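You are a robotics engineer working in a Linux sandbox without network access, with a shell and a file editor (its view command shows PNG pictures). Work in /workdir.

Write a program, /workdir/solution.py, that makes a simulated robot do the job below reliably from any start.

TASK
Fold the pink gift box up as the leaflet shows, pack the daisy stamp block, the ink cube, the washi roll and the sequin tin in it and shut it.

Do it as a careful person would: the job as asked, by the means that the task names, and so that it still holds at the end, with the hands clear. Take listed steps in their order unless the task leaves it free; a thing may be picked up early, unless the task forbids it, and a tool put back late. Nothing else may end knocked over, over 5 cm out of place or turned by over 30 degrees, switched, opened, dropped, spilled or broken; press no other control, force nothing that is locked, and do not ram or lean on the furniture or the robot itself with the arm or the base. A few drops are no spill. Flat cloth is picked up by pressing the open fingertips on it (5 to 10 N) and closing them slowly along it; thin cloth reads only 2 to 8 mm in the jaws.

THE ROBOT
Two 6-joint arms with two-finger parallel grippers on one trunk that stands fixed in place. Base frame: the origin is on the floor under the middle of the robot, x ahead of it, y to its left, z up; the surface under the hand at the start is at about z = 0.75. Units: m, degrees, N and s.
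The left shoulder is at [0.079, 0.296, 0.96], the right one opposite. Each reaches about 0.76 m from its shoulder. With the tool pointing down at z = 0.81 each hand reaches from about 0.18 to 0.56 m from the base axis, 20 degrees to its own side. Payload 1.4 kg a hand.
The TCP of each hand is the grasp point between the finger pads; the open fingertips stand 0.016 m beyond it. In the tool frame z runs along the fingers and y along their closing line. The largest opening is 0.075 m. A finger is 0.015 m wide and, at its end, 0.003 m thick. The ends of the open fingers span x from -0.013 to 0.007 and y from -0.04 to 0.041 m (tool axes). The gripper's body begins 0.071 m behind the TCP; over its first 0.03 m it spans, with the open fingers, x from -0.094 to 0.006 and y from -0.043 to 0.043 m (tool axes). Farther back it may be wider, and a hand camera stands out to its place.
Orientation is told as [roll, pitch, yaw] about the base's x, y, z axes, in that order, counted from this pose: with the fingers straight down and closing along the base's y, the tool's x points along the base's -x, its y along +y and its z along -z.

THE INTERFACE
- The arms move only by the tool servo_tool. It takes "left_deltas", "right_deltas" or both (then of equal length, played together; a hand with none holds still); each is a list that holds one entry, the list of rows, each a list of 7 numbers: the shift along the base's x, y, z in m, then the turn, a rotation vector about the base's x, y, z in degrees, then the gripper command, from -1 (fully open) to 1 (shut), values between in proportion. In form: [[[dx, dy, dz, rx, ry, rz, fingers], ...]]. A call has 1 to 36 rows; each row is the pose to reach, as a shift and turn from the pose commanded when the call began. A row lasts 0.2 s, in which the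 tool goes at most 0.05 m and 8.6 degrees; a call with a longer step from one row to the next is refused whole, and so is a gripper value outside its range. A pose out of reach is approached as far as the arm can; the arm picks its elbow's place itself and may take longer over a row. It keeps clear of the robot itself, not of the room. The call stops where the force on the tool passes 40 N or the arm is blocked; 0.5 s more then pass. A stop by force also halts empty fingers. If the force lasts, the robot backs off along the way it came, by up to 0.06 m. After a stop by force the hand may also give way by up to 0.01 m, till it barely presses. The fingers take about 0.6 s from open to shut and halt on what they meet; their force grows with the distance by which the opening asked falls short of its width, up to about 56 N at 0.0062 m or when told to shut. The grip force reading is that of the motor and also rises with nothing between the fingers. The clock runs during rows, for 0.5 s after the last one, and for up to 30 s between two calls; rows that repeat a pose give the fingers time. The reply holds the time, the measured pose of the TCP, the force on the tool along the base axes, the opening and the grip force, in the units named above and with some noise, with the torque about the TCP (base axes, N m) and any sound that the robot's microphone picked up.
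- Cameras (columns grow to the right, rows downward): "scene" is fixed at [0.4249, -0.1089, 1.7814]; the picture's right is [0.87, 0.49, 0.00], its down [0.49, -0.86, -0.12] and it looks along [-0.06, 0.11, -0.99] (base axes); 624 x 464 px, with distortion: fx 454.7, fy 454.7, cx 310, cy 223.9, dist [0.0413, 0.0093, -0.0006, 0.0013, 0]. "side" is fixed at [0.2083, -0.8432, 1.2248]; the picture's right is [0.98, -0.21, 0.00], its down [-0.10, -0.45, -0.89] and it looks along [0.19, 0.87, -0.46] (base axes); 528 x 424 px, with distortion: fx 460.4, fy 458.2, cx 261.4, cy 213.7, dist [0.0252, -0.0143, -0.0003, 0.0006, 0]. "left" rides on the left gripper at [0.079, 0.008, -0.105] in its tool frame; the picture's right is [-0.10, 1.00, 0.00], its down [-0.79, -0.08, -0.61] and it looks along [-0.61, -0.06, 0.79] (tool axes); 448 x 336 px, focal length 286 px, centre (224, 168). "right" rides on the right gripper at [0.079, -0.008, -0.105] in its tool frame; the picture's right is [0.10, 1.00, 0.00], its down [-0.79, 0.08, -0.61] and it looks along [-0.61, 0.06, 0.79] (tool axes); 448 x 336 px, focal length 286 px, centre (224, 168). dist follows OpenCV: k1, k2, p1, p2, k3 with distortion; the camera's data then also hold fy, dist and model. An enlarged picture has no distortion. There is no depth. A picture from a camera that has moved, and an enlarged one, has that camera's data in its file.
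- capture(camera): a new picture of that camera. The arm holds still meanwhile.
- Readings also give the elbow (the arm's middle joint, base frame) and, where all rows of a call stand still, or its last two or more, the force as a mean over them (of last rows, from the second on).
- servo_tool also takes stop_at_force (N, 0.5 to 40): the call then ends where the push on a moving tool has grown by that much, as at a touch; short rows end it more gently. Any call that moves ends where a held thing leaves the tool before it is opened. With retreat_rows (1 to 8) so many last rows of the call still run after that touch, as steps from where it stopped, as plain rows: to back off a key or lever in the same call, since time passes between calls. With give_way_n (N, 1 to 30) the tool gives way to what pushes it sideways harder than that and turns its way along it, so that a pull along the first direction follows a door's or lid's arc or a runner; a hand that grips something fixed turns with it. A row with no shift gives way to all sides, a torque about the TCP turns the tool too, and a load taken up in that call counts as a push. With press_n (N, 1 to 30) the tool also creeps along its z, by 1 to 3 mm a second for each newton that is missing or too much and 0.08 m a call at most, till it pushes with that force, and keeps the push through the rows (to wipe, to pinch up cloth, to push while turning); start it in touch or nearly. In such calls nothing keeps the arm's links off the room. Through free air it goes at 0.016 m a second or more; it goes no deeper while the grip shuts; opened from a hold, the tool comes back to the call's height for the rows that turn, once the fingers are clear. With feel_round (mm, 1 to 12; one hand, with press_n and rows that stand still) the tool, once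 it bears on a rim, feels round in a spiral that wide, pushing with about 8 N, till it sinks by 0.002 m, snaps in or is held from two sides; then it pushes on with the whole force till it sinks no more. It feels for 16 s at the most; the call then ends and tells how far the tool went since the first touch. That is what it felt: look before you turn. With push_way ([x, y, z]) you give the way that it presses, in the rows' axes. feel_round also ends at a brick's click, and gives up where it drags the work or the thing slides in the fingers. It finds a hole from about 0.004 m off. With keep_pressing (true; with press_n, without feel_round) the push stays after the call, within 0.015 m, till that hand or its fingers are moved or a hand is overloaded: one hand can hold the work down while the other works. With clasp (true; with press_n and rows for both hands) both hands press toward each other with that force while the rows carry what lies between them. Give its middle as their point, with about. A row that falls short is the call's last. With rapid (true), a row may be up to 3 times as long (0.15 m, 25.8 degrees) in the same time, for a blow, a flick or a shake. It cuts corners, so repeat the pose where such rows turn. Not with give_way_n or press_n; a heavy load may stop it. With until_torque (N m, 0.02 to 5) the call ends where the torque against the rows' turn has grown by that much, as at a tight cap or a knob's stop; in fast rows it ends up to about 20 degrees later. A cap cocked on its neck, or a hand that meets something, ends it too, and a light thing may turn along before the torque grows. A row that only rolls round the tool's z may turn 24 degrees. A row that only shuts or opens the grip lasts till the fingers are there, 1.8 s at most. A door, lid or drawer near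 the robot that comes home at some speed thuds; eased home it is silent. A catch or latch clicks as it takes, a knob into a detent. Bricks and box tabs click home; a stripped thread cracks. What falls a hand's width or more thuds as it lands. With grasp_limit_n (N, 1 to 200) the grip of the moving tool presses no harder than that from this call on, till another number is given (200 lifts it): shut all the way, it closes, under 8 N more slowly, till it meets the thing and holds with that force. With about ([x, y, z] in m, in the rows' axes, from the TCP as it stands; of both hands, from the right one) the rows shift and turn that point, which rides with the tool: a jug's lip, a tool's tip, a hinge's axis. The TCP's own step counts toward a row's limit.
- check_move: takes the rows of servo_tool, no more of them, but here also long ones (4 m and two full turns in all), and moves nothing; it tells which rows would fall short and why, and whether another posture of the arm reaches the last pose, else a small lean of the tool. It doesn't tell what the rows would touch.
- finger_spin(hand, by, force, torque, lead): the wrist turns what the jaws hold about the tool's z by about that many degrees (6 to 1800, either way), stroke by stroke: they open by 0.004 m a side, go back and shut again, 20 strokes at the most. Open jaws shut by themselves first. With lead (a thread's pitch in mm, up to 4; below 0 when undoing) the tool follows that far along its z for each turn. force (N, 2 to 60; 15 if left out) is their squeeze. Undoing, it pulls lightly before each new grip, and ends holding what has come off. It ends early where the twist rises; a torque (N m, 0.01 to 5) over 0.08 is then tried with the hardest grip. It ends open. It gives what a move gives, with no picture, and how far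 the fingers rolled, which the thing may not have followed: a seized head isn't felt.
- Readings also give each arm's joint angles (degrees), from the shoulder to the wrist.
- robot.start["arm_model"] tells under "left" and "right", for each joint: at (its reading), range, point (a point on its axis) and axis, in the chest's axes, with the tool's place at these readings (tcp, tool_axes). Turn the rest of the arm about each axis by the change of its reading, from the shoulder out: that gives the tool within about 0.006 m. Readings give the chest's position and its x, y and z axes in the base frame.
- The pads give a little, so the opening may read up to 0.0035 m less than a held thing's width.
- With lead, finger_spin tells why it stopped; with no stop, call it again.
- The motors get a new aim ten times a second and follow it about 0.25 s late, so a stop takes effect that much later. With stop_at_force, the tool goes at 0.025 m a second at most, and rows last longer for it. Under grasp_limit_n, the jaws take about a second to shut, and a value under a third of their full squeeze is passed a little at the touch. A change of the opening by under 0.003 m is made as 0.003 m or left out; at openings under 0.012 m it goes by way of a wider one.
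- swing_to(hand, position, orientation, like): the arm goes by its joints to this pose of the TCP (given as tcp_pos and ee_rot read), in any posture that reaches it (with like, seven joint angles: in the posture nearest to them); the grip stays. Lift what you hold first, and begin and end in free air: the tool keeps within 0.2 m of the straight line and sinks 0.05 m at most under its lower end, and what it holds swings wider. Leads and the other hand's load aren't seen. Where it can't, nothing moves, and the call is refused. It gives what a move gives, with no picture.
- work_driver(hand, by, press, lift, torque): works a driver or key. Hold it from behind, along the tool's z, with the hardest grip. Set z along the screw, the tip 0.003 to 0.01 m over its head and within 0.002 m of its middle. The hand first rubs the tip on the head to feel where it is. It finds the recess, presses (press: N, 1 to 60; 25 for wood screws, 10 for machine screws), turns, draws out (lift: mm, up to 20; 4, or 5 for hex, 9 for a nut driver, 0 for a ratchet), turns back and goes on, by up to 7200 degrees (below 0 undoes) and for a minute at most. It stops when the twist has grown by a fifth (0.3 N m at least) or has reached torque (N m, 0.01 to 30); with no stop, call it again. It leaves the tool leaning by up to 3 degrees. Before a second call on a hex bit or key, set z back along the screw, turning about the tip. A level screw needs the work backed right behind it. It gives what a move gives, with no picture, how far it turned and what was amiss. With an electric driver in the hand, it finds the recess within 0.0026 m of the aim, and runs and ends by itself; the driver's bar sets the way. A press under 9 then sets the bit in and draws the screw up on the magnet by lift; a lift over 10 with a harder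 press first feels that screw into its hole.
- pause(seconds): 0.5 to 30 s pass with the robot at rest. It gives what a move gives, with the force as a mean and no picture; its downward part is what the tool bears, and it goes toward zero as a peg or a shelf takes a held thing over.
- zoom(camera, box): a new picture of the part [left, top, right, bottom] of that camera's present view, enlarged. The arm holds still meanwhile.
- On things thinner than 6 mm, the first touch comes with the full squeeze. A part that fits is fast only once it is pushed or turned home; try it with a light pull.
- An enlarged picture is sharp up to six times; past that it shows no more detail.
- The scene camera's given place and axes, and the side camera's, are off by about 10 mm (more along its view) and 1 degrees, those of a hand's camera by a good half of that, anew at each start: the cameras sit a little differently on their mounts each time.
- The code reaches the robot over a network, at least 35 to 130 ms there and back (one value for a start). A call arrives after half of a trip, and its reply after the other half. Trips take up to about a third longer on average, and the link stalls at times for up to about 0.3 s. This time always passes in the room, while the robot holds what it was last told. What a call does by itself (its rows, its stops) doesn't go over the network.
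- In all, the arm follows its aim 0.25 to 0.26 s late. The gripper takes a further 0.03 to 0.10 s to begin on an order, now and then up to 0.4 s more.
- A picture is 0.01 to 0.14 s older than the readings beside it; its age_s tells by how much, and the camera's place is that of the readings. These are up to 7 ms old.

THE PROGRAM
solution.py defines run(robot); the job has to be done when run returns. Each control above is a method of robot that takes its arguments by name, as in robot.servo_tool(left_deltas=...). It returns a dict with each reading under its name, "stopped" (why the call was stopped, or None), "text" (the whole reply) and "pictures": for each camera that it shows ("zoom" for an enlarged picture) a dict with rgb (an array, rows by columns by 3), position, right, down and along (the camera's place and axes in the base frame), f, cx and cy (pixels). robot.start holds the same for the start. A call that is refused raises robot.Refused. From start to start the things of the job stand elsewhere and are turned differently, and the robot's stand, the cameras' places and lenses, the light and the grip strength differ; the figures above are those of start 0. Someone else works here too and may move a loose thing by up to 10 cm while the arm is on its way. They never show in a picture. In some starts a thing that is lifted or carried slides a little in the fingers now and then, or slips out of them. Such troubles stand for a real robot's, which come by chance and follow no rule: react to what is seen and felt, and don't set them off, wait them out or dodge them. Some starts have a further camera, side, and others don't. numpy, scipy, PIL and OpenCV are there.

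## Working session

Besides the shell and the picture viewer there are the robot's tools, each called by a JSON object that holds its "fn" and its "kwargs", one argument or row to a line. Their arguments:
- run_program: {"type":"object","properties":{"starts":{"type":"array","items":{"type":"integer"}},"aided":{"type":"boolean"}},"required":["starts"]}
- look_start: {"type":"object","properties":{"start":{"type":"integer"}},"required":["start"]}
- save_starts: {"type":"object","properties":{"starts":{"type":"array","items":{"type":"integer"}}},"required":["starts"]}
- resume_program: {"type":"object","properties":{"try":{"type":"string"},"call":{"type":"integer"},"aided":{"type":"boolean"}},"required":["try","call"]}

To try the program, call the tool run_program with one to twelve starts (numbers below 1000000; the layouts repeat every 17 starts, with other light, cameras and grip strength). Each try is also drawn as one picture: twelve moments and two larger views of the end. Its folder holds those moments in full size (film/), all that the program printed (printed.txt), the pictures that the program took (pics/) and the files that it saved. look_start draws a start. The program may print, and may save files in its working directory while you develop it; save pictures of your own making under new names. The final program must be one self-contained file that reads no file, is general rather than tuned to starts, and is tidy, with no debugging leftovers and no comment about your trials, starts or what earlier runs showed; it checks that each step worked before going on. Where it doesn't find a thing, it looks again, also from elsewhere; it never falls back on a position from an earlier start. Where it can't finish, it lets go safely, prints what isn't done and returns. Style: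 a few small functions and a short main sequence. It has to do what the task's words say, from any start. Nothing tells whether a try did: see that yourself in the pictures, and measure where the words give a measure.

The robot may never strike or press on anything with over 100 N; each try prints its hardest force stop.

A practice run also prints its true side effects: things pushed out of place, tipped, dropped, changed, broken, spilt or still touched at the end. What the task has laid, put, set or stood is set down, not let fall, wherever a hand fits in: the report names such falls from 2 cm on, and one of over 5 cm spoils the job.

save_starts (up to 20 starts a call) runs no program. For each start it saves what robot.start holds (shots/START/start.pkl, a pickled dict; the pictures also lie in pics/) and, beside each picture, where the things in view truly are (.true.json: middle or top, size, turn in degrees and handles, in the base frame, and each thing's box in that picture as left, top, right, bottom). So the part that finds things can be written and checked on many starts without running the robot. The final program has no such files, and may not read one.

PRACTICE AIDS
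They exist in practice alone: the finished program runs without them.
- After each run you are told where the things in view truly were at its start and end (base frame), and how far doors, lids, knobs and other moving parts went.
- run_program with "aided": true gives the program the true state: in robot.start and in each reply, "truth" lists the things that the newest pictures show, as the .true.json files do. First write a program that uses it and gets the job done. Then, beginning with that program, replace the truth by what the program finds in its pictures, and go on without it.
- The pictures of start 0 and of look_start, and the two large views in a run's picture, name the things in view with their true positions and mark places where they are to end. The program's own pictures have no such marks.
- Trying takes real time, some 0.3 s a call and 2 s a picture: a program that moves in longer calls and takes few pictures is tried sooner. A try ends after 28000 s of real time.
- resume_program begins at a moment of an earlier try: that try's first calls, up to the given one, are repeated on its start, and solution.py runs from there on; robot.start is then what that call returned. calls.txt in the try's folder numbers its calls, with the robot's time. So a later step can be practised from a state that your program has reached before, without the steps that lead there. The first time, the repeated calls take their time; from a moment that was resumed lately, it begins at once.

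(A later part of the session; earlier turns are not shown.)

```bash
cd /workdir && cat src/e_steps.py
```

```text
# ---------------------------------------------------------------- getting ready

def reaching(heading, out=25):
    """The hand leans out along a heading and closes across it."""
    return turn(Z, heading) @ turn(Y, -out) @ DOWN


def viewpoint(arm, target, out=10, sideways=0, spin=0, height=100):
    """A pose of the hand from which its camera looks at a point."""
    for more in range(0, 50, 5):
        R = turn(Z, arm.heading(target)) @ turn(Y, -out - more) @ turn(X, sideways) @ turn(Z, spin) @ DOWN
        camera, sight = R @ (82, 0, -122) + height * Z, R @ (-0.5, 0, 0.87)
        at = target - camera + sight * camera[2] / sight[2] + height * Z
        if at[0] > 230 and arm.reaches(pose(at, R)):
            return at, R


def peer(arm, target, height=100):
    found = viewpoint(arm, target, height=height)
    if found:
        arm.travel(np.eye(4), *found, 75, height=height)
    return arm


def prepare(bench):
    """Find the blank and the free part of the table, and true up both arms."""
    bench.left.park()
    bench.right.park()
    find_blank(bench)
    find_room(bench)
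    true_box(bench)  #dev
    leans = [(10, 0, 0), (15, -20, 50), (20, 0, 90), (5, 25, 40), (-10, 0, 0), (15, 20, -50), (20, 0, -90), (5, -25, -40)]
    for arm, targets in ((bench.right, (-130, 60, 90)), (bench.left, (100, 130))):
        poses = [viewpoint(arm, apply(bench.place, y * Y), *angles) for y, angles in zip(targets * 4, leans)]
        calibrate(bench, arm, filter(None, poses))
        arm.park()


def hold(bench, arm, at, R, gap, force=27):
    """Press the card to the table with the fingertips, leaning out further where the reach is short."""
    axis = turn(Z, arm.heading(bench.place[:3, 3])) @ Y @ bench.place[:3, :3]
    R = arm.first_reachable(bench.place, [(*at, -8), (*at, 60)], (turn(axis, -out) @ R for out in range(0, 40, 4)))
    arm.travel(bench.place, (*at, 10), R, gap)
    arm.touch()
    arm.go(push=-force * Z)
    show(bench, arm, 'hold')  #dev


def drag(bench, arm, goal):
    """Slide the flat blank under both fingertips."""
    at = -60 * Y
    hold(bench, arm, at[:2], turn(Z, arm.heading(bench.place[:3, 3]) - rotvec(bench.place[:3, :3])[2]) @ DOWN, 75, 8)
    R = arm.aim()[:3, :3]
    way = apply(inv(goal) @ bench.place, at) - at
    arm.frame = goal
    arm.go(at + 3 * Z, R, push=-8 * Z - 2 * way / max(norm(way), 20), pace=6)
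    show(bench, arm, 'dragged')  #dev
    arm.plan(push=0 * Z).go(at + 80 * Z)


def carry(bench, arm, goal):
    """Slide the box by its near side wall."""
    at = np.array([-96.5, -20, 25])
    R = arm.first_reachable(bench.place, [at, at + 55 * Z], (turn(Y, -out) @ turn(Z, 90) @ DOWN for out in range(0, 30, 5)))
    arm.travel(bench.place, at, R, 45, height=80)
    arm.settle(2)
    arm.go(gap=3, grip=0, squeeze=20)
    arm.frame = goal
    arm.go(at, R, grip=0, pace=8, squeeze=20)
    arm.plan(gap=45).plan(at + 35 * Z).go(at + 55 * Z, gap=75)


def move_box(bench, x, y, yaw, support=60, room=()):
    """Bring the box as near to a handy place as the table's edge, the leaflet and the board allow.

    `support` is how much table its middle needs toward the robot; `room` lists points that the fingers need.
    """
    R = turn(Z, yaw)
    outline = np.vstack([on_rim(panel_poses(np.eye(4), bench.angles))[:, :2], *room]) @ R[:2, :2].T
    x = max(min(x, bench.far - outline[:, 0].max()), bench.edge + support)
    while cdist(outline + (x, y), bench.board).min() < 14:
        y -= 5
    goal = pose((x, y, 0), R)
    log('goal', round(x), y, yaw)  #dev

    def there():
        off = between(bench.place, goal)
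        return norm(off[:3]) < 12 and abs(off[5]) < 3.5

    def slide():
        (carry if bench.angles["near side"] > 70 else drag)(bench, bench.right, goal)
        bench.place = goal
        bench.look(bench.right)

    until(bench, there, slide, "the box could not be slid into reach", 5)


def until(bench, done, attempt, complaint, tries=3):
    """Repeat an attempt till its result is seen; after a mishap let go and look afresh."""
    for _ in range(tries):
        if done():
            return
        try:
            attempt()
        except Stuck:
            log('MISHAP', complaint, traceback.format_exc()[-300:])  #dev
            bench.let_go()
            bench.look(peer(bench.right, bench.place[:3, 3], 130))
    if not done():
        raise Stuck(complaint)


# ---------------------------------------------------------------- folding with one hand

def stand(arm, crease, foot, along, R, finger, sidestep):
    """Stand one fingertip on the card beside a crease, the other one beyond the panel's edge."""
    arm.travel(crease, (foot - sidestep, along, 10), R, 75, finger, height=70)
    arm.go((foot, along, 10), pace=6)
    arm.settle()
    arm.touch()
    return arm.at()[0]


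def step_off(arm, foot, along, R):
    arm.go(gap=75, push=-8 * Z)
    arm.plan(push=0 * Z).plan((foot - 5, along, 62), R).go((5, along, 75))


def stroke(bench, name, length, along, spin, roll=40, over=None):
    """Clamp a panel between its edge and a fingertip on its parent, and roll the hand to raise it."""
    def tilted(degrees):
        return turn(Y, degrees) @ turn(Z, spin) @ DOWN

    def span(tilt):
        rise = min(length * sin(angle) + foot * sin(tilt), 0.98 * length)
        return foot * cos(tilt) + np.sqrt(length ** 2 - rise ** 2)

    arm, angle, inner = bench.right, bench.angles[name], -np.sign(spin)
    flat = angle < 10
    foot = min(70 - length * cos(angle) - HALF_CARD * sin(angle), 0.75 * length)
    foot = stand(arm, bench.crease(name), foot, along, tilted(-2.8 if flat else 2), inner, 0 if flat else 20)
    if flat:
        arm.finger = 0.3 * inner
        arm.go(push=-22 * Z)
        arm.go(grip=span(0) - 16, rows=4, squeeze=15)
        arm.q, arm.gap, arm.finger = arm.joints(), arm.opening(), inner
    else:
        arm.plan(push=-22 * Z).go(gap=span(0))
    show(bench, arm, 'clamp')  #dev
    for tilt in np.linspace(0, roll, 11)[1:]:
        arm.plan(R=tilted(tilt), gap=span(tilt), grip=span(tilt) - 8)
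    arm.play(squeeze=15)
    show(bench, arm, 'roll')  #dev
    if over and angle > 35:
        gap = foot * sin(over) / sin(over - roll)
        arm.go(gap=gap, grip=gap, rows=6, squeeze=20)
        show(bench, arm, 'shut')  #dev
        bench.robot.pause(seconds=12)
    step_off(arm, foot, along, tilted(0))


def lay_over(bench, name, length, along, spin, over):
    """Stand one finger clear of a raised panel, lay the panel over with the other and let the crease set."""
    def across(degrees):
        x = foot * (1 + 0.63 * cos(degrees)) + np.interp(degrees, (125, 150), (1.5, 4))
        z = foot * 0.63 * sin(degrees) - HALF_CARD * (1 + cos(degrees))
        return dict(R=turn(Y, np.degrees(np.arctan2(z, x))) @ turn(Z, spin) @ DOWN, gap=min(75, np.hypot(x, z)))

    arm, angle, upright = bench.right, bench.angles[name], turn(Y, 6) @ turn(Z, spin) @ DOWN
    foot = stand(arm, bench.crease(name), min(57, 70 - length * cos(angle)), along, upright, -np.sign(spin), 15)
    arm.plan(push=-27 * Z)
    for degrees in np.linspace(angle - 5, over, 14):
        arm.plan(**across(degrees))
    arm.play(squeeze=20)
    show(bench, arm, 'over %d' % over)  #dev
    bench.robot.pause(seconds=15)
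    step_off(arm, foot - 5, along, upright)


def fold_up(bench, name, length, along, spin, least, over):
    """Work a panel up till it stays at the least angle; card springs back, so it is bent further than that."""
    overs = iter(range(over, 360, 6))

    def attempt():
        if bench.angles[name] > length + 8:
            lay_over(bench, name, length, along, spin, min(next(overs), 170))
        else:
            stroke(bench, name, length, along, spin, over=160 if "side" in name else None)
        bench.look(bench.right, name)

    until(bench, lambda: bench.angles[name] > least, attempt, f"the {name} would not stand up", 9)


def fold_sides(bench):
    move_box(bench, 385, min(-220, bench.place[1, 3]), -4, support=105, room=[(155, 60)])
    fold_up(bench, "near side", 48, -30, 90, 84.5, 155)
    fold_up(bench, "far side", 48, 30, -90, 84.5, 155)


def fold_lid_flaps(bench):
    move_box(bench, 380, -150, 0, support=100, room=[(150, -225)])
    fold_up(bench, "near wing", 39.7, -225, -90, 89, 161)
    fold_up(bench, "far wing", 39.7, 225, 90, 89, 161)
    fold_up(bench, "flap", 39, 15, -90, 63, 120)


# ---------------------------------------------------------------- folding with both hands

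def sweep_ear(bench, arm, sx, sy):
    """Sweep an ear round with one finger and pinch it toward its side wall."""
    out, inward, reach, over = sy * Y, -sx * X, 42, 145
    hinge = np.array([96.5 * sx, 89.3 * sy, 16])
    start = hinge + reach * out - 30 * inward
    R = arm.first_reachable(bench.place, [start - 12 * inward + 50 * Z, hinge + reach * (0.3 * inward - 0.8 * out)],
                            (turn(Y, -lean) @ turn(Z, spin * sy) @ turn(Y, 21) @ DOWN
                             for lean in range(0, 40, 4) for spin in range(90, 60, -5)))
    arm.travel(bench.place, start - abs(R[0, 2]) * 25 * inward, R, 12, sx * sy, height=85)
    arm.settle(2)
    show(bench, arm, 'ear %s' % rotvec(R @ DOWN).round())  #dev
    for angle in np.linspace(0, over, 11):
        tip = hinge + reach * (cos(angle - 2) * out + sin(angle - 2) * inward)
        backing = hinge + 32 * Z - 20 * out - np.interp(angle, (120, over), (22, 3)) * inward
        arm.plan(tip, gap=abs((tip - backing) @ R[:, 1]),
                 push=1.5 * (cos(min(angle, 90)) * inward - sin(angle) * out), pace=8)
    arm.play()
    show(bench, arm, 'swept')  #dev
    bench.robot.pause(seconds=10)
    arm.plan(hinge + 5 * out + 45 * inward, gap=70, push=0 * Z).go(hinge + 25 * out + 45 * inward + 60 * Z, gap=75)


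def fold_ear(bench, name):
    """The hand at that end folds an ear in while the other one holds the blank down."""
    sx, sy = (1 if word in name else -1 for word in ("far", "front"))
    arm, holder = (bench.left, bench.right)[::sy]

    def attempt():
        if not holder.push.any():
            arm.park()
            hold(bench, holder, (15, -118 * sy), turn(X, 20 * sy) @ turn(Z, 90 * sy) @ DOWN, 60)
            bench.look(holder)
        sweep_ear(bench, arm, sx, sy)
        bench.angles[name] = 86
        bench.look(arm, name)

    until(bench, lambda: bench.angles[name] > 72, attempt, f"the {name} would not stay in")


def fold_ears(bench):
    for end, x, room in (("back", 395, (150, -131)), ("front", 375, (150, 140))):
        move_box(bench, x, -215, -12, room=[room, (-20, 225)])
        fold_ear(bench, f"near {end} ear")
        fold_ear(bench, f"far {end} ear")
        bench.let_go()


def toward(degrees):
    return cos(degrees) * Y + sin(degrees) * Z


def lean(degrees):
    """The hand closes along the box and leans toward its front."""
    return turn(X, -degrees) @ turn(Y, -22) @ DOWN


def roll_over(arm):
    """With a finger under the inner wall, raise the front wall and roll the inner wall over the ears."""
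    hinge = np.array([-20, 86.5, HALF_CARD])
    arm.travel(arm.other.frame, hinge + (0, 114, 6), lean(50), 0, -1)
    arm.settle()
    arm.go(hinge + (0, 78, 6), pace=6)
    show(None, arm, 'under')  #dev
    least, before = (-1.5, -6, -16), 0 * Z
    for front in range(0, 91, 9):
        at = hinge + 48.2 * toward(front) + 30 * toward(front + 35) + 4 * toward(front - 55)
        push = 2.5 * toward(front + 100)
        arm.follow(at, None, np.interp(front, (45, 90), (0, 50)), push - before, least, (1.5, 1, 5))
        before = push
        if front % 45 == 0: show(None, arm, front)  #dev
    for over in range(133, 246, 8):
        at = hinge + 48.2 * Z + 6.6 * toward(min(over, 185)) + 30 * toward(over) + 3 * toward(over - 90)
        tilt = np.interp(over, (115, 150, 185, 245), (50, 45, 33, 0))
        gap = (89 + np.interp(over, (115, 150, 185), (15, 6, 0)) - at[1]) / cos(tilt)
        push = -3.5 * Y - np.interp(over, (115, 180, 200, 245), (2, 5, 8, 4)) * Z
        arm.follow(at, lean(tilt), gap, push - before, least, (1.5, -2.5, 0))
        before = push
        if over in (149, 181, 213, 245): show(None, arm, (over, (arm.push @ arm.frame[:3, :3]).round().astype(int).tolist()))  #dev


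def click_tabs(bench, arm):
    """Pinch the double wall at its foot till the tabs click into their slots."""
    arm.finger, arm.q = 1, arm.joints()
    arm.go(push=0 * Z, grip=arm.gap)
    arm.go((-20, 88, 27), gap=28)
    for squeeze in (35, 25, 45):
        arm.go((-20, 88, 10), push=-10 * Z, pace=4)
        arm.go(gap=10, push=-3 * Z, grip=0, rows=10, squeeze=squeeze)
        arm.go(grip=0, rows=20, squeeze=squeeze)
        show(bench, arm, 'squeezed')  #dev
        arm.go(gap=14, push=0 * Z, rows=8)
        show(bench, arm, 'eased')  #dev
        if arm.clicked:
            break
    arm.finger = 0
    arm.go((-20, 83, 12), gap=44)


def fold_front(bench):
    def lift_edge():
        bench.left.park()
        stroke(bench, "top", 51.8, -25, 90, roll=48)
        bench.right.park()
        bench.look(peer(bench.left, apply(bench.place, 150 * Y)), "top")

    def attempt():
        until(bench, lambda: bench.angles["top"] > 13, lift_edge, "the inner wall's edge would not lift", 4)
        hold(bench, bench.right, (-20, -40), turn(X, 22) @ DOWN, 4)
        roll_over(bench.left)
        click_tabs(bench, bench.left)
        bench.let_go()
        bench.angles.update({"front": 90, "top": 82, "inner": 97, "near side": 90, "far side": 90,
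                             "near front ear": 90, "far front ear": 90})
        bench.look(peer(bench.left, apply(bench.place, 50 * Y)), "front")

    until(bench, lambda: bench.left.clicked and bench.angles["front"] > 84, attempt, "the front wall did not lock", 1)


def on_lid(back, lid, along, under=0):
    """A point of the lid, so far along from its hinge and under its middle plane."""
    out = 180 - back - lid
    return HALF_CARD * Z - 86.5 * Y + 48.2 * toward(180 - back) + along * toward(out) + under * toward(out - 90)


def raise_back(bench):
    """Lift the lid by its flap, so that the back wall's crease takes a set."""
    arm = bench.right

    def grip(back, depth=20):
        flap = bench.angles["flap"]
        return on_lid(back, 0, 162.8 + depth * cos(flap), depth * sin(flap)), lean(flap + 0.72 * back - 78)

    def attempt():
        first = bench.angles["back"]
        arm.travel(bench.place, *grip(first, 70), 34)
        hold(bench, bench.left, (0, 30), lean(22), 4)
        arm.go(*grip(first))
        arm.settle(2)
        arm.go(gap=3, grip=0, rows=4, squeeze=20)
        for back in np.linspace(first, 84, 9):
            arm.plan(*grip(back), push=1.2 * toward(90 - back), grip=0)
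        arm.go(grip=0, rows=45, squeeze=20)
        show(bench, arm, 'up')  #dev
        for back in (75, 65, 55, 46):
            arm.plan(*grip(back), push=0 * Z, grip=0)
        arm.play(squeeze=20)
        arm.plan(gap=30).plan(*grip(46, 60)).go(grip(46, 60)[0] + 60 * Z)
        bench.angles["back"] = 35
        bench.let_go()
        bench.look(peer(bench.left, bench.place[:3, 3]), "back")

    move_box(bench, 380, -150, 0)
    until(bench, lambda: bench.angles["back"] > 22, attempt, "the back wall would not come up")


# ---------------------------------------------------------------- packing

GENTLE = 14  # squeeze on the things that are packed
SPOTS = dict(zip(THINGS, ((-38, -30), (40, -25), (-38, 26), (42, 26))))


def locate(bench, name):
    """Look for a thing from above, again with the arm out of the way, then from the hand."""
    def views():
        yield bench.scene_view()
        bench.left.park()
        yield bench.scene_view()
        for target in np.linspace((*bench.board.mean(0), 0), bench.place[:3, 3], 3):
            yield bench.hand_view(peer(bench.left, target, 170))

    for view in views():
        thing = find_thing(view, name)
        if thing is not None:
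            return thing
    raise Stuck(f"the {name} was not found")


def pick(bench, name, thing):
    """Take a thing in the left hand; tell whether it is held."""
    arm, width = bench.left, THINGS[name][0]

    def grasp(thing):
        at = thing[:3, 3] + 10 * Z
        headings = rotvec(thing[:3, :3])[2] + np.arange(-180, 180, 90 if name in SQUARE else 10)
        headings = headings[np.argsort(abs(headings - arm.heading(at) + 10))]
        return at, arm.first_reachable(np.eye(4), [at, at + 60 * Z],
                                       (reaching(heading, out) for out in (25, 35) for heading in headings))

    at, R = grasp(thing)
    arm.travel(np.eye(4), at + 58 * Z - 10 * R[:, 2], R, 75)
    thing = find_thing(bench.hand_view(arm), name)
    log(name, at, thing is not None and thing[:3, 3], [apply(bench.to_mine, world(t['centre'])) for t in bench.robot.truth if t['name'] == name])  #dev
    if thing is None or norm(thing[:2, 3] - at[:2]) > 25:
        return False
    at, R = grasp(thing)
    arm.plan(at + 35 * Z, R, min(75, width + 28)).go(at, pace=8)
    if arm.at()[2] > at[2] + 4:
        return False
    arm.go(gap=width, grip=0, rows=3, squeeze=GENTLE)
    show(bench, arm, 'took')  #dev
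    return abs(arm.opening() - width) < 8


def pack(bench, name, spot):
    """Carry a thing low over the table and the front wall, and set it down in the box."""
    arm = bench.left
    R = arm.first_reachable(bench.place, [(*spot, 7), (*spot, 70)],
                            (reaching(heading, out) for out in (25, 31, 37) for heading in (-90, -75, -60)))
    for _ in range(8):
        if pick(bench, name, locate(bench, name)):
            arm.frame = bench.place
            start = arm.aim()[:3, 3]
            for at, turned, push in ((start * (1, 1, 0) + 68 * Z, None, 0), ((*spot, 68), R, 0), ((*spot, 16), R, 0), ((*spot, 5), R, 1)):
                if arm.opening() > 15:
                    arm.go(at, turned, push=-push * Z, grip=0, pace=18 - 14 * push, squeeze=GENTLE)
            if arm.opening() > 15:
                show(bench, arm, 'down')  #dev
                arm.plan(gap=arm.opening() + 12, push=0 * Z, rows=3).go((*spot, 80))
                return
        arm.go(gap=arm.opening() + 12)
    raise Stuck(f"the {name} is not in the box")


def pack_things(bench):
    for name, spot in SPOTS.items():
        pack(bench, name, spot)


# ---------------------------------------------------------------- shutting

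def hooked(tilt):
    """One finger leans on the front wall's inner edge, its tip in the box: place, turn, opening."""
    return np.array([0, 78.4, 51.2]) - 10 * toward(90 - tilt), lean(tilt), (14 + 10 * sin(tilt)) / cos(tilt)


def lower_lid(arm, lid, force):
    arm.follow(on_lid(90, lid, 100, -2), lean(lid / 3 - 55), least=(0, -1, -force), most=(0, 4, 0))
    if lid in (30, 60, 70, 76, 84): show(None, arm, lid)  #dev
    if arm.at()[2] - arm.aim()[2, 3] > 12:
        raise Stuck("the lid is caught")


def shut_lid(bench):
    left, right = bench.left, bench.right

    def attempt():
        bench.look(peer(left, bench.place[:3, 3]), "back")
        left.travel(bench.place, (0, 82, 62), lean(45), 40, -1)
        left.settle()
        left.touch()
        left.go(push=-12 * Z)
        show(bench, left, 'hold')  #dev
        first = bench.angles["back"]
        right.travel(bench.place, on_lid(first, 0, 190, -20), lean(-55), 0, 1, height=230)
        right.plan(on_lid(first, 0, 150, -8))
        for back in np.linspace(first, 90, 7):
            right.plan(on_lid(back, 0, np.interp(back, (34, 65, 90), (150, 135, 100)), -2), push=toward(90 - back))
        right.go(push=2 * Y)
        for lid in range(6, 61, 6):
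            lower_lid(right, lid, 7)
        left.go(push=0 * Z)
        left.go(*hooked(50), pace=5)
        show(bench, left, 'horn')  #dev
        for lid in (64, 67, 70):
            lower_lid(right, lid, 1)
        for tilt in (42, 34, 26, 20):
            left.go(*hooked(tilt), pace=6)
        show(bench, left, 'levered')  #dev
        for lid, tilt in ((73, 22), (76, 25), (79, 28), (82, 31), (84, 34)):
            left.go(*hooked(tilt))
            lower_lid(right, lid, 5)
        left.plan(gap=40).go(hooked(34)[0] + 70 * toward(56), pace=6)
        right.go(on_lid(90, 91, 100, -4), push=-4 * Z, pace=4)
        show(bench, right, 'pressed')  #dev
        bench.robot.pause(seconds=15)
        bench.angles.update(back=89, lid=91, flap=88)
        bench.let_go()
        bench.look(peer(left, apply(bench.place, 50 * Y)), "lid")

    until(bench, lambda: bench.angles["lid"] > 87, attempt, "the lid does not stay shut", 1)


STEPS = [prepare, fold_sides, fold_ears, fold_front, fold_lid_flaps, raise_back, pack_things, shut_lid]
```

```bash
cd /workdir; for d in runs/081*; do echo $d; cat $d/log.txt | cut -c1-220; done
```

```text
runs/081_start1
blank [ 386.6 -133. ] 16 [-24.1  22.5  -1.5  -1.2   0.7   3.7   1.    1.5  -0.1] 406.5
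room 196 583 1298 [482.6 237.4] [468 128]
mount [ 2.5  5.3 -5.7 -0.1]
406.0 634.0 734.0 820.5 943.0 1167.5 cal right [-0.4 -0.2  0.9 -1.2 -2.  -0.7 -0.1 -0.2  0.   0.2 -0.  -0.  -1.8 -2.7  7.4 -0.1 -0.9 -0.4 -0.1 -0.1 -0.  -0.4  0.4  0.1]
mount [-1.4  1.8  7.1  0.2]
618.0 783.5 990.0 1155.0 1196.5 1460.0 cal left [ 0.6 -0.7  0.5  0.7  2.5  2.8 -0.  -0.3  0.1  0.2  0.4  0.1  1.1 -2.   2.6  0.3 -0.3 -0.6 -0.1  0.1 -0.  -0.2  0.6 -0.1]
== done 0 prepare call 39 sim 110 real 80
goal 385 -220 -4
hold r [ -1 -60   4] e [-1  0  1] F [ 1 -3 14] Ty0.2 o75/0 box [0 0 0 0 0] 
dragged r [ 14 -53   5] e [14  7  2] F [2 4 6] Ty0.1 o75/0 box [-20 -55   0  -6   0] 
FAILED fold_sides TypeError("keep() got multiple values for argument 'name'") (), v.focal, v.centre, v.camera) for v in views], place=self.place, angles=dict(self.angles), name=name, truth=self.robot.truth, to_mine=getat
    ~~~~^^^^^^^^^^^^^^^^^^^^^^^^^^^^^^^^^^^^^^^^^^^^^^^^^^^^^^^^^^^^^^^^^^^^^^^^^^^^^^^^^^^^^^^^^^^^^^^^^^^^^^^^^^^^^^^^^^^^^^^^^^^^^^^^^^^^^^^^^^^^^^^^^^^^^^^^^^^^^^^^^^^^^^^^^^^^^^^^^^^^^^^^^^^^^^^^^^^^^^^^^^^^^^^^^^^^
TypeError: keep() got multiple values for argument 'name'

runs/081_start11
blank [ 487.3 -290.8] -12 [31.  24.1  0.   0.3  3.7 26.6  1.6 -0.2  0. ] 395.0
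room 300 652 1300 [504.2  74.2] [512 -40]
mount [-0.4 -1.6  7.  -0.2]
437.5 643.5 767.5 867.5 1021.0 1240.5 cal right [-0.2 -0.5  1.3  3.8  1.2 -2.1  0.1 -0.2 -0.3 -0.2  0.3  0.  24.9 15.2  3.4 -0.1 -1.5  0.  -0.2 -0.4  0.1  0.4  0.9  0.3]
mount [ 4.1 -5.2 -2.5 -0. ]
693.5 897.5 1151.5 1340.5 1628.5 1877.5 cal left [ 0.2 -0.4  0.5 -3.5 -0.5  0.7 -0.3 -0.1 -0.3  0.6  0.1 -0.1 -7.8  9.9  9.6  0.1 -0.7 -0.3  0.1 -0.   0.2  0.2  0.  -0. ]
== done 0 prepare call 39 sim 100 real 69
goal 405 -290.82754043177783 -4
hold r [  1 -59   1] e [0 0 0] F [ 3  0 14] Ty0.0 o75/0 box [0 0 0 0 0] 
dragged r [ 11 -58   4] e [11  2  1] F [5 1 7] Ty0.1 o75/0 box [-46  -9   0   2   0] 
FAILED fold_sides TypeError("keep() got multiple values for argument 'name'") (), v.focal, v.centre, v.camera) for v in views], place=self.place, angles=dict(self.angles), name=name, truth=self.robot.truth, to_mine=getat
    ~~~~^^^^^^^^^^^^^^^^^^^^^^^^^^^^^^^^^^^^^^^^^^^^^^^^^^^^^^^^^^^^^^^^^^^^^^^^^^^^^^^^^^^^^^^^^^^^^^^^^^^^^^^^^^^^^^^^^^^^^^^^^^^^^^^^^^^^^^^^^^^^^^^^^^^^^^^^^^^^^^^^^^^^^^^^^^^^^^^^^^^^^^^^^^^^^^^^^^^^^^^^^^^^^^^^^^^^
TypeError: keep() got multiple values for argument 'name'

runs/081_start2
blank [389.8 -95.6] -32 [ 4.7  3.4  0.7 -0.2  0.1 -1.7  0.2  0.3 -0. ] 348.0
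room 204 577 1269 [436.  252.2] [388 156]
mount [-4.   5.8 11.1 -0.7]
456.0 653.5 800.0 914.0 1045.5 1205.0 cal right [-0.3 -0.4  1.   1.3 -0.9 -0.3  0.   0.  -0.  -0.1  0.1 -0.  13.9 -4.1  6.6  0.1 -1.1  0.2  0.  -0.3 -0.   0.3  0.5  0.2]
mount [-2.8 10.9 -3.6 -0.2]
391.0 516.5 591.5 724.5 897.5 1126.0 cal left [-0.4 -0.4  0.5 -0.8 -2.1  0.  -0.3 -0.1  0.   0.2  0.4  0.1  0.5 -4.2  5.2 -0.1 -0.5  0.5  0.2 -0.1  0.1  0.2 -0.5  0.1]
== done 0 prepare call 39 sim 104 real 73
goal 385 -220 -4
hold r [  0 -60   4] e [0 0 0] F [ 3  1 14] Ty0.5 o75/0 box [0 0 0 0 0] 
dragged r [  4 -50   5] e [ 4 10  2] F [ 0  5 10] Ty0.1 o75/0 box [ 55 -64   1   3   0] 
FAILED fold_sides TypeError("keep() got multiple values for argument 'name'") (), v.focal, v.centre, v.camera) for v in views], place=self.place, angles=dict(self.angles), name=name, truth=self.robot.truth, to_mine=getat
    ~~~~^^^^^^^^^^^^^^^^^^^^^^^^^^^^^^^^^^^^^^^^^^^^^^^^^^^^^^^^^^^^^^^^^^^^^^^^^^^^^^^^^^^^^^^^^^^^^^^^^^^^^^^^^^^^^^^^^^^^^^^^^^^^^^^^^^^^^^^^^^^^^^^^^^^^^^^^^^^^^^^^^^^^^^^^^^^^^^^^^^^^^^^^^^^^^^^^^^^^^^^^^^^^^^^^^^^^
TypeError: keep() got multiple values for argument 'name'

runs/081_start3
blank [ 553.5 -214.2] -20 [ 6.  -0.2 -1.  -0.2  1.7 25.6  0.2  0.3 -0. ] 418.0
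room 352 730 1278 [485.   82.4] [464 -24]
mount [-8.2  5.1  5.4  0.3]
367.5 577.5 722.0 817.5 965.0 1085.0 cal right [-0.4 -0.6  0.2  3.1 -0.6 -1.5  0.  -0.1 -0.2  0.   0.3  0.1 16.9 -3.   1.6  0.  -1.3  0.2 -0.1 -0.   0.  -0.4 -0.5 -0. ]
mount [-0.2 -4.  -8.4 -0.4]
573.0 774.5 979.0 1204.0 1329.5 1528.5 cal left [ 0.   0.2  2.2 -1.4  0.1 -0.6 -0.5 -0.4  1.5  0.4 -0.2 -0.2  4.8 -7.2 11.  -0.1 -1.7  0.1  0.2  0.3  0.1  0.5 -0.1 -0.2]
== done 0 prepare call 39 sim 105 real 79
goal 457 -225 -4
hold r [ -4 -62   3] e [0 0 0] F [ 4  1 14] Ty0.3 o75/0 box [0 0 0 0 0] 
dragged r [  9 -56   4] e [9 4 1] F [5 2 7] Ty0.1 o75/0 box [-54 -33   0   1   0] 
FAILED fold_sides TypeError("keep() got multiple values for argument 'name'") (), v.focal, v.centre, v.camera) for v in views], place=self.place, angles=dict(self.angles), name=name, truth=self.robot.truth, to_mine=getat
    ~~~~^^^^^^^^^^^^^^^^^^^^^^^^^^^^^^^^^^^^^^^^^^^^^^^^^^^^^^^^^^^^^^^^^^^^^^^^^^^^^^^^^^^^^^^^^^^^^^^^^^^^^^^^^^^^^^^^^^^^^^^^^^^^^^^^^^^^^^^^^^^^^^^^^^^^^^^^^^^^^^^^^^^^^^^^^^^^^^^^^^^^^^^^^^^^^^^^^^^^^^^^^^^^^^^^^^^^
TypeError: keep() got multiple values for argument 'name'

runs/081_start4
blank [ 417.4 -183.4] -40 [-7.  10.5  0.8 -0.1  1.3 16.   0.6  0.3 -0. ] 367.0
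room 236 610 1278 [401.3 120.5] [352  20]
mount [-1.8 -0.8  2.6  0.2]
445.5 659.5 772.0 888.5 1027.5 1165.0 cal right [  0.6  -0.6   0.1  -4.6   0.   -5.7  -0.1   0.1   0.1   0.3  -0.1  -0.  -29.    6.1   5.4  -0.2  -0.2  -0.4  -0.   -0.    0.1  -0.   -0.   -0.1]
mount [-0.2  0.4  7.   0.9]
442.0 579.0 648.0 795.0 946.5 1232.5 cal left [-0.2 -0.5  0.2  2.4 -0.   0.4 -0.2 -0.1 -0.1  0.   0.5  0.  -4.3  5.8  3.2  0.4 -0.5  0.1 -0.1  0.1  0.2 -0.5 -0.  -0.1]
== done 0 prepare call 39 sim 103 real 75
goal 385 -220 -4
hold r [ -1 -61   5] e [-1 -1  1] F [ 0  0 13] Ty-0.2 o75/0 box [0 0 0 0 0] 
dragged r [ -1 -55   5] e [-1  5  2] F [-1  4 10] Ty-0.3 o75/0 box [ 14 -11   0   4   0] 
FAILED fold_sides TypeError("keep() got multiple values for argument 'name'") (), v.focal, v.centre, v.camera) for v in views], place=self.place, angles=dict(self.angles), name=name, truth=self.robot.truth, to_mine=getat
    ~~~~^^^^^^^^^^^^^^^^^^^^^^^^^^^^^^^^^^^^^^^^^^^^^^^^^^^^^^^^^^^^^^^^^^^^^^^^^^^^^^^^^^^^^^^^^^^^^^^^^^^^^^^^^^^^^^^^^^^^^^^^^^^^^^^^^^^^^^^^^^^^^^^^^^^^^^^^^^^^^^^^^^^^^^^^^^^^^^^^^^^^^^^^^^^^^^^^^^^^^^^^^^^^^^^^^^^^
TypeError: keep() got multiple values for argument 'name'

runs/081_start8
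blank [ 349.2 -229.2] 0 [  5.2 -13.2  -0.7   0.6   0.2   5.   -0.   -0.7   0. ] 408.0
room 156 495 1287 [359.5  99.4] [376  -8]
mount [ 3.9  2.6 -2.6 -1. ]
432.0 671.5 788.5 907.0 1059.5 1317.5 cal right [ -0.1  -0.    0.8  -0.9  -2.9  -1.3   0.    0.1   0.1   0.1   0.1   0.  -11.2  -7.7   8.5  -0.1  -1.5  -0.1  -0.   -0.3  -0.1  -0.1  -0.1   0.2]
mount [-2.3 -0.1  5.6 -0.4]
632.5 760.0 1008.5 1137.5 1329.0 1582.5 cal left [  0.3   0.2   0.7  -1.9   0.5   1.5  -0.3   0.    0.5   0.7   0.    0.1 -21.5  -1.   14.2  -0.3  -0.7   0.4   0.2   0.    0.1  -0.2  -0.7  -0. ]
== done 0 prepare call 39 sim 109 real 79
goal 336 -229.2152831207611 -4
hold r [ -1 -60   3] e [-1  0  0] F [ 2 -2 13] Ty0.2 o75/0 box [0 0 0 0 0] 
dragged r [ 13 -60   4] e [13  0  1] F [ 4 -2  8] Ty0.1 o75/0 box [0 0 0 0 0] 
FAILED fold_sides TypeError("keep() got multiple values for argument 'name'") (), v.focal, v.centre, v.camera) for v in views], place=self.place, angles=dict(self.angles), name=name, truth=self.robot.truth, to_mine=getat
    ~~~~^^^^^^^^^^^^^^^^^^^^^^^^^^^^^^^^^^^^^^^^^^^^^^^^^^^^^^^^^^^^^^^^^^^^^^^^^^^^^^^^^^^^^^^^^^^^^^^^^^^^^^^^^^^^^^^^^^^^^^^^^^^^^^^^^^^^^^^^^^^^^^^^^^^^^^^^^^^^^^^^^^^^^^^^^^^^^^^^^^^^^^^^^^^^^^^^^^^^^^^^^^^^^^^^^^^^
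TypeError: keep() got multiple values for argument 'name'
```

```bash
cd /workdir && cat off.py; cat dryall.py; cat v.sh; grep -n "def drag" -A22 src_v1/e_steps.py; ls runs | tail -20
```

```text
import glob,pickle
exec(''.join(l for f in sorted(glob.glob('/workdir/src/[a-z]_*.py')) for l in open(f) if not l.rstrip().endswith('#dev')))
from PIL import Image
np.set_printoptions(linewidth=200,suppress=True,precision=1)
class Fake:
    def __init__(s,i): s.start=pickle.load(open(f'/workdir/shots/{i}/start.pkl','rb'))
def draw(view,poses,reach=4,z=1):
    im=cv2.resize(view.rgb,None,fx=z,fy=z); sh,px,n,o=measure_edges(view,poses,reach)
    for p,d in zip(px,o): cv2.circle(im,tuple((p*z).astype(int).tolist()),1,(0,255,0) if abs(d)<1.5 else (0,0,255),-1)
    return im
def grid(ims,cols,w=None):
    if w: ims=[cv2.resize(i,(w,int(w*.75)),interpolation=cv2.INTER_AREA) for i in ims]
    ims=ims+[0*ims[0]]*(-len(ims)%cols); Image.fromarray(np.vstack([np.hstack(ims[k:k+cols]) for k in range(0,len(ims),cols)])).save('/tmp/m0.png')
import zlib,base64
def load(run,i):
    d=pickle.loads(zlib.decompress(base64.b64decode(open(glob.glob(f'/workdir/runs/{run}*/ck_{i}.txt')[0]).read().split('\n')[1]))); b=Bench.__new__(Bench); b.__dict__.update(d)
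    for h in ('left','right'): a=Arm.__new__(Arm); a.__dict__.update(d[h]); setattr(b,h,a)
    return b
def dry(b):
    """make the bench run without a robot: ideal tracking"""
    class R:
        def pause(s,**k): pass
    b.robot=R()
    def play(s,*a,**k):
        s.trace=getattr(s,'trace',[])+[r[0] for r in s.rows]; s.rows=[]
    Arm.play=play; Arm.joints=lambda s:s.q.copy(); Arm.opening=lambda s:s.gap
    def touch(s):
        p=s.aim()[:3,3]; p[2]=3; s.go(p)
    Arm.touch=touch
    for a in (b.left,b.right): a.adrift=False; a.low[2]=38; a.robot=b.robot
    return b
import json
def truth(i):
    out={}
    for f in glob.glob(f'/workdir/shots/{i}/pics/*.true.json'):
        t=json.load(open(f)); out.update({x['name']:x for x in (t if isinstance(t,list) else t['things'])})
    return out
def tangles(d):
    ang=dict(d['angles'])
    for t in d['truth']:
        if 'now' in t:
            ang[t['name'].replace('pink gift box ', '').replace('right', 'near').replace('left', 'far').replace('lid ', '').replace(' wall', '').replace('wall ', '')]=t['now']
    return ang
def tviews(d): return [View(dict(rgb=rgb if rgb.ndim==3 else cv2.imdecode(rgb,1),f=fo,cx=c[0],cy=c[1]),cam) for rgb,fo,c,cam in d['views']]
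exec(open('/workdir/off.py').read())
import sys, traceback
EDGES={8:150,3:350,**dict.fromkeys((0,1,2,6,7,9,15),200),**dict.fromkeys((4,10,12,13),250),**dict.fromkeys((5,11,14,16),300)}
def hand_points(gap):
    P=[]
    for s in (1,-1):
        for h,t in ((0,2.5),(26,7),(50,15),(75,22)):
            P+=[(x,s*(gap/2+t),16-h) for x in (6.5,-5.5-0.87*h)]
        P+=[(x,s*43,16-h) for x in (6,-97) for h in (78,103)]+[(x,s*35,16-h) for x in (-10,-80) for h in (150,200)]
        P+=[(x,s*20,16-h) for x in (70,100) for h in (108,157)]
    return np.array(P)
def dry_layout(i,steps=None,edge=None,verbose=False):
    r=Fake(i); b=Bench(r); t=truth(i); bx=t['pink gift box']
    b.place=pose(world(bx['centre'])*[1,1,0],turn(Z,bx['yaw']-180)); b.edge=EDGES[i]; b.far=apply(b.place,RIM)[:,0].max()
    c=np.mean([world(t[n]['centre']) for n in THINGS],0); yaw=t['daisy stamp block']['yaw']-4
    b.board=apply(pose(c,turn(Z,yaw)),[(x,y,0) for x in range(-75,76,5) for y in range(-90,91,5)])[:,:2]
    class R:
        def pause(s,**k): pass
    b.robot=R(); notes={}
    def where():
        return '/'.join(f.name for f in traceback.extract_stack() if f.name in 'drag carry stroke lay_over sweep_ear hold roll_over click_tabs peer pick'.split() or f.name in [s.__name__ for s in STEPS])+':'+cur[0]
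    cur=['']
    def note(kind,v):
        if v>0: k=(where(),kind); notes[k]=max(notes.get(k,0),round(v))
    def queue(s,q,grip=None):
        QUEUE(s,q,grip); H=hand_points(s.gap); C=apply(s.rows[-1][0],H); P=apply(s.true_tool(q),H)
        note('platform',np.minimum(150-C[:,0],160-C[:,2]).max())
        note('leaflet',(P[:,0]-0.75*P[:,2]-(b.edge+372)).max())
        if 'pack' not in where(): note('board',np.minimum(8-cdist(P[:,:2],b.board).min(1),12-P[:,2]).max())
        lead=s.friction()*s.way+s.load()*(1/STIFFNESS+FLEX); note('limit',np.maximum(q+lead-s.high,s.low-q-lead).max()-2)
    def plan(s,at=None,R=None,*a,**k):
        first=s.aim(); PLAN(s,at,R,*a,**k); note('ik',norm(between(s.aim(),pose(first[:3,3] if at is None else at, first[:3,:3] if R is None else R))*[1,1,1,2,2,2])-2); return s
    def play(s,*a,**k): s.rows=[]
    def touch(s):
        p=s.aim()[:3,3]; p[2]=3 if p[2]<30 else 51; s.go(p)
    Arm.queue,Arm.plan,Arm.play,Arm.touch=queue,plan,play,touch; Arm.joints=lambda s:s.q+FLEX*s.load(); Arm.opening=lambda s:s.gap
    def look(s,arm,name=None):
        if name:
            a=s.angles[name]; seq=[24,43,79,87] if 'side' in name else [32,61,96] if 'wing' in name else {'flap':[28,57,70],'top':[17]}.get(name,[a])
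            s.angles[name]=min([x for x in seq if x>a]+[seq[-1]])
        else: places.append((*s.place[:2,3].round().astype(int).tolist(),round(rotvec(s.place[:3,:3])[2])))
    Bench.look=look; places=[]; b.left.clicked=True
    G=globals(); thing=lambda name: pose(world(t[name]['centre'])*[1,1,0],turn(Z,t[name]['yaw']))
    G['locate']=lambda b,name: thing(name); G['find_thing']=lambda v,name: thing(name); Bench.hand_view=lambda s,a:None
    for fn in ('fold_up','fold_ear','pack'):
        def wrap(b,name,*a,fn=fn): cur[0]=name; ORIG[fn](b,name,*a); cur[0]=''
        G[fn]=wrap
    b.left.park(); b.right.park()
    for st in STEPS[1:]:
        try: st(b)
        except Stuck as e: notes[(st.__name__,cur[0],str(e))]=1
    print(i,'edge',b.edge,places); [print('     ',*k,v) for k,v in notes.items()]
QUEUE,PLAN=Arm.queue,Arm.plan; ORIG={k:globals()[k] for k in ('fold_up','fold_ear','pack')}
#!/bin/bash
# v.sh cols width [run]  : log + montage of s_*.png
rm -f /tmp/m0.png; d=$(ls -d /workdir/runs/${3}*|tail -1); echo $d; cat $d/log.txt; ls $d/s_*.png >/dev/null 2>&1 && python3 /workdir/mont.py /tmp/m0.png ${1:-6} ${2:-260} $d/s_*.png
exit 0
070_start9
071_start9
072_start9
073_start9
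074_start9
075_start9
076_start11
076_start3
076_start4
076_start8
077_start9
078_start9
079_start9
080_start9
081_start1
081_start11
081_start2
081_start3
081_start4
081_start8
```

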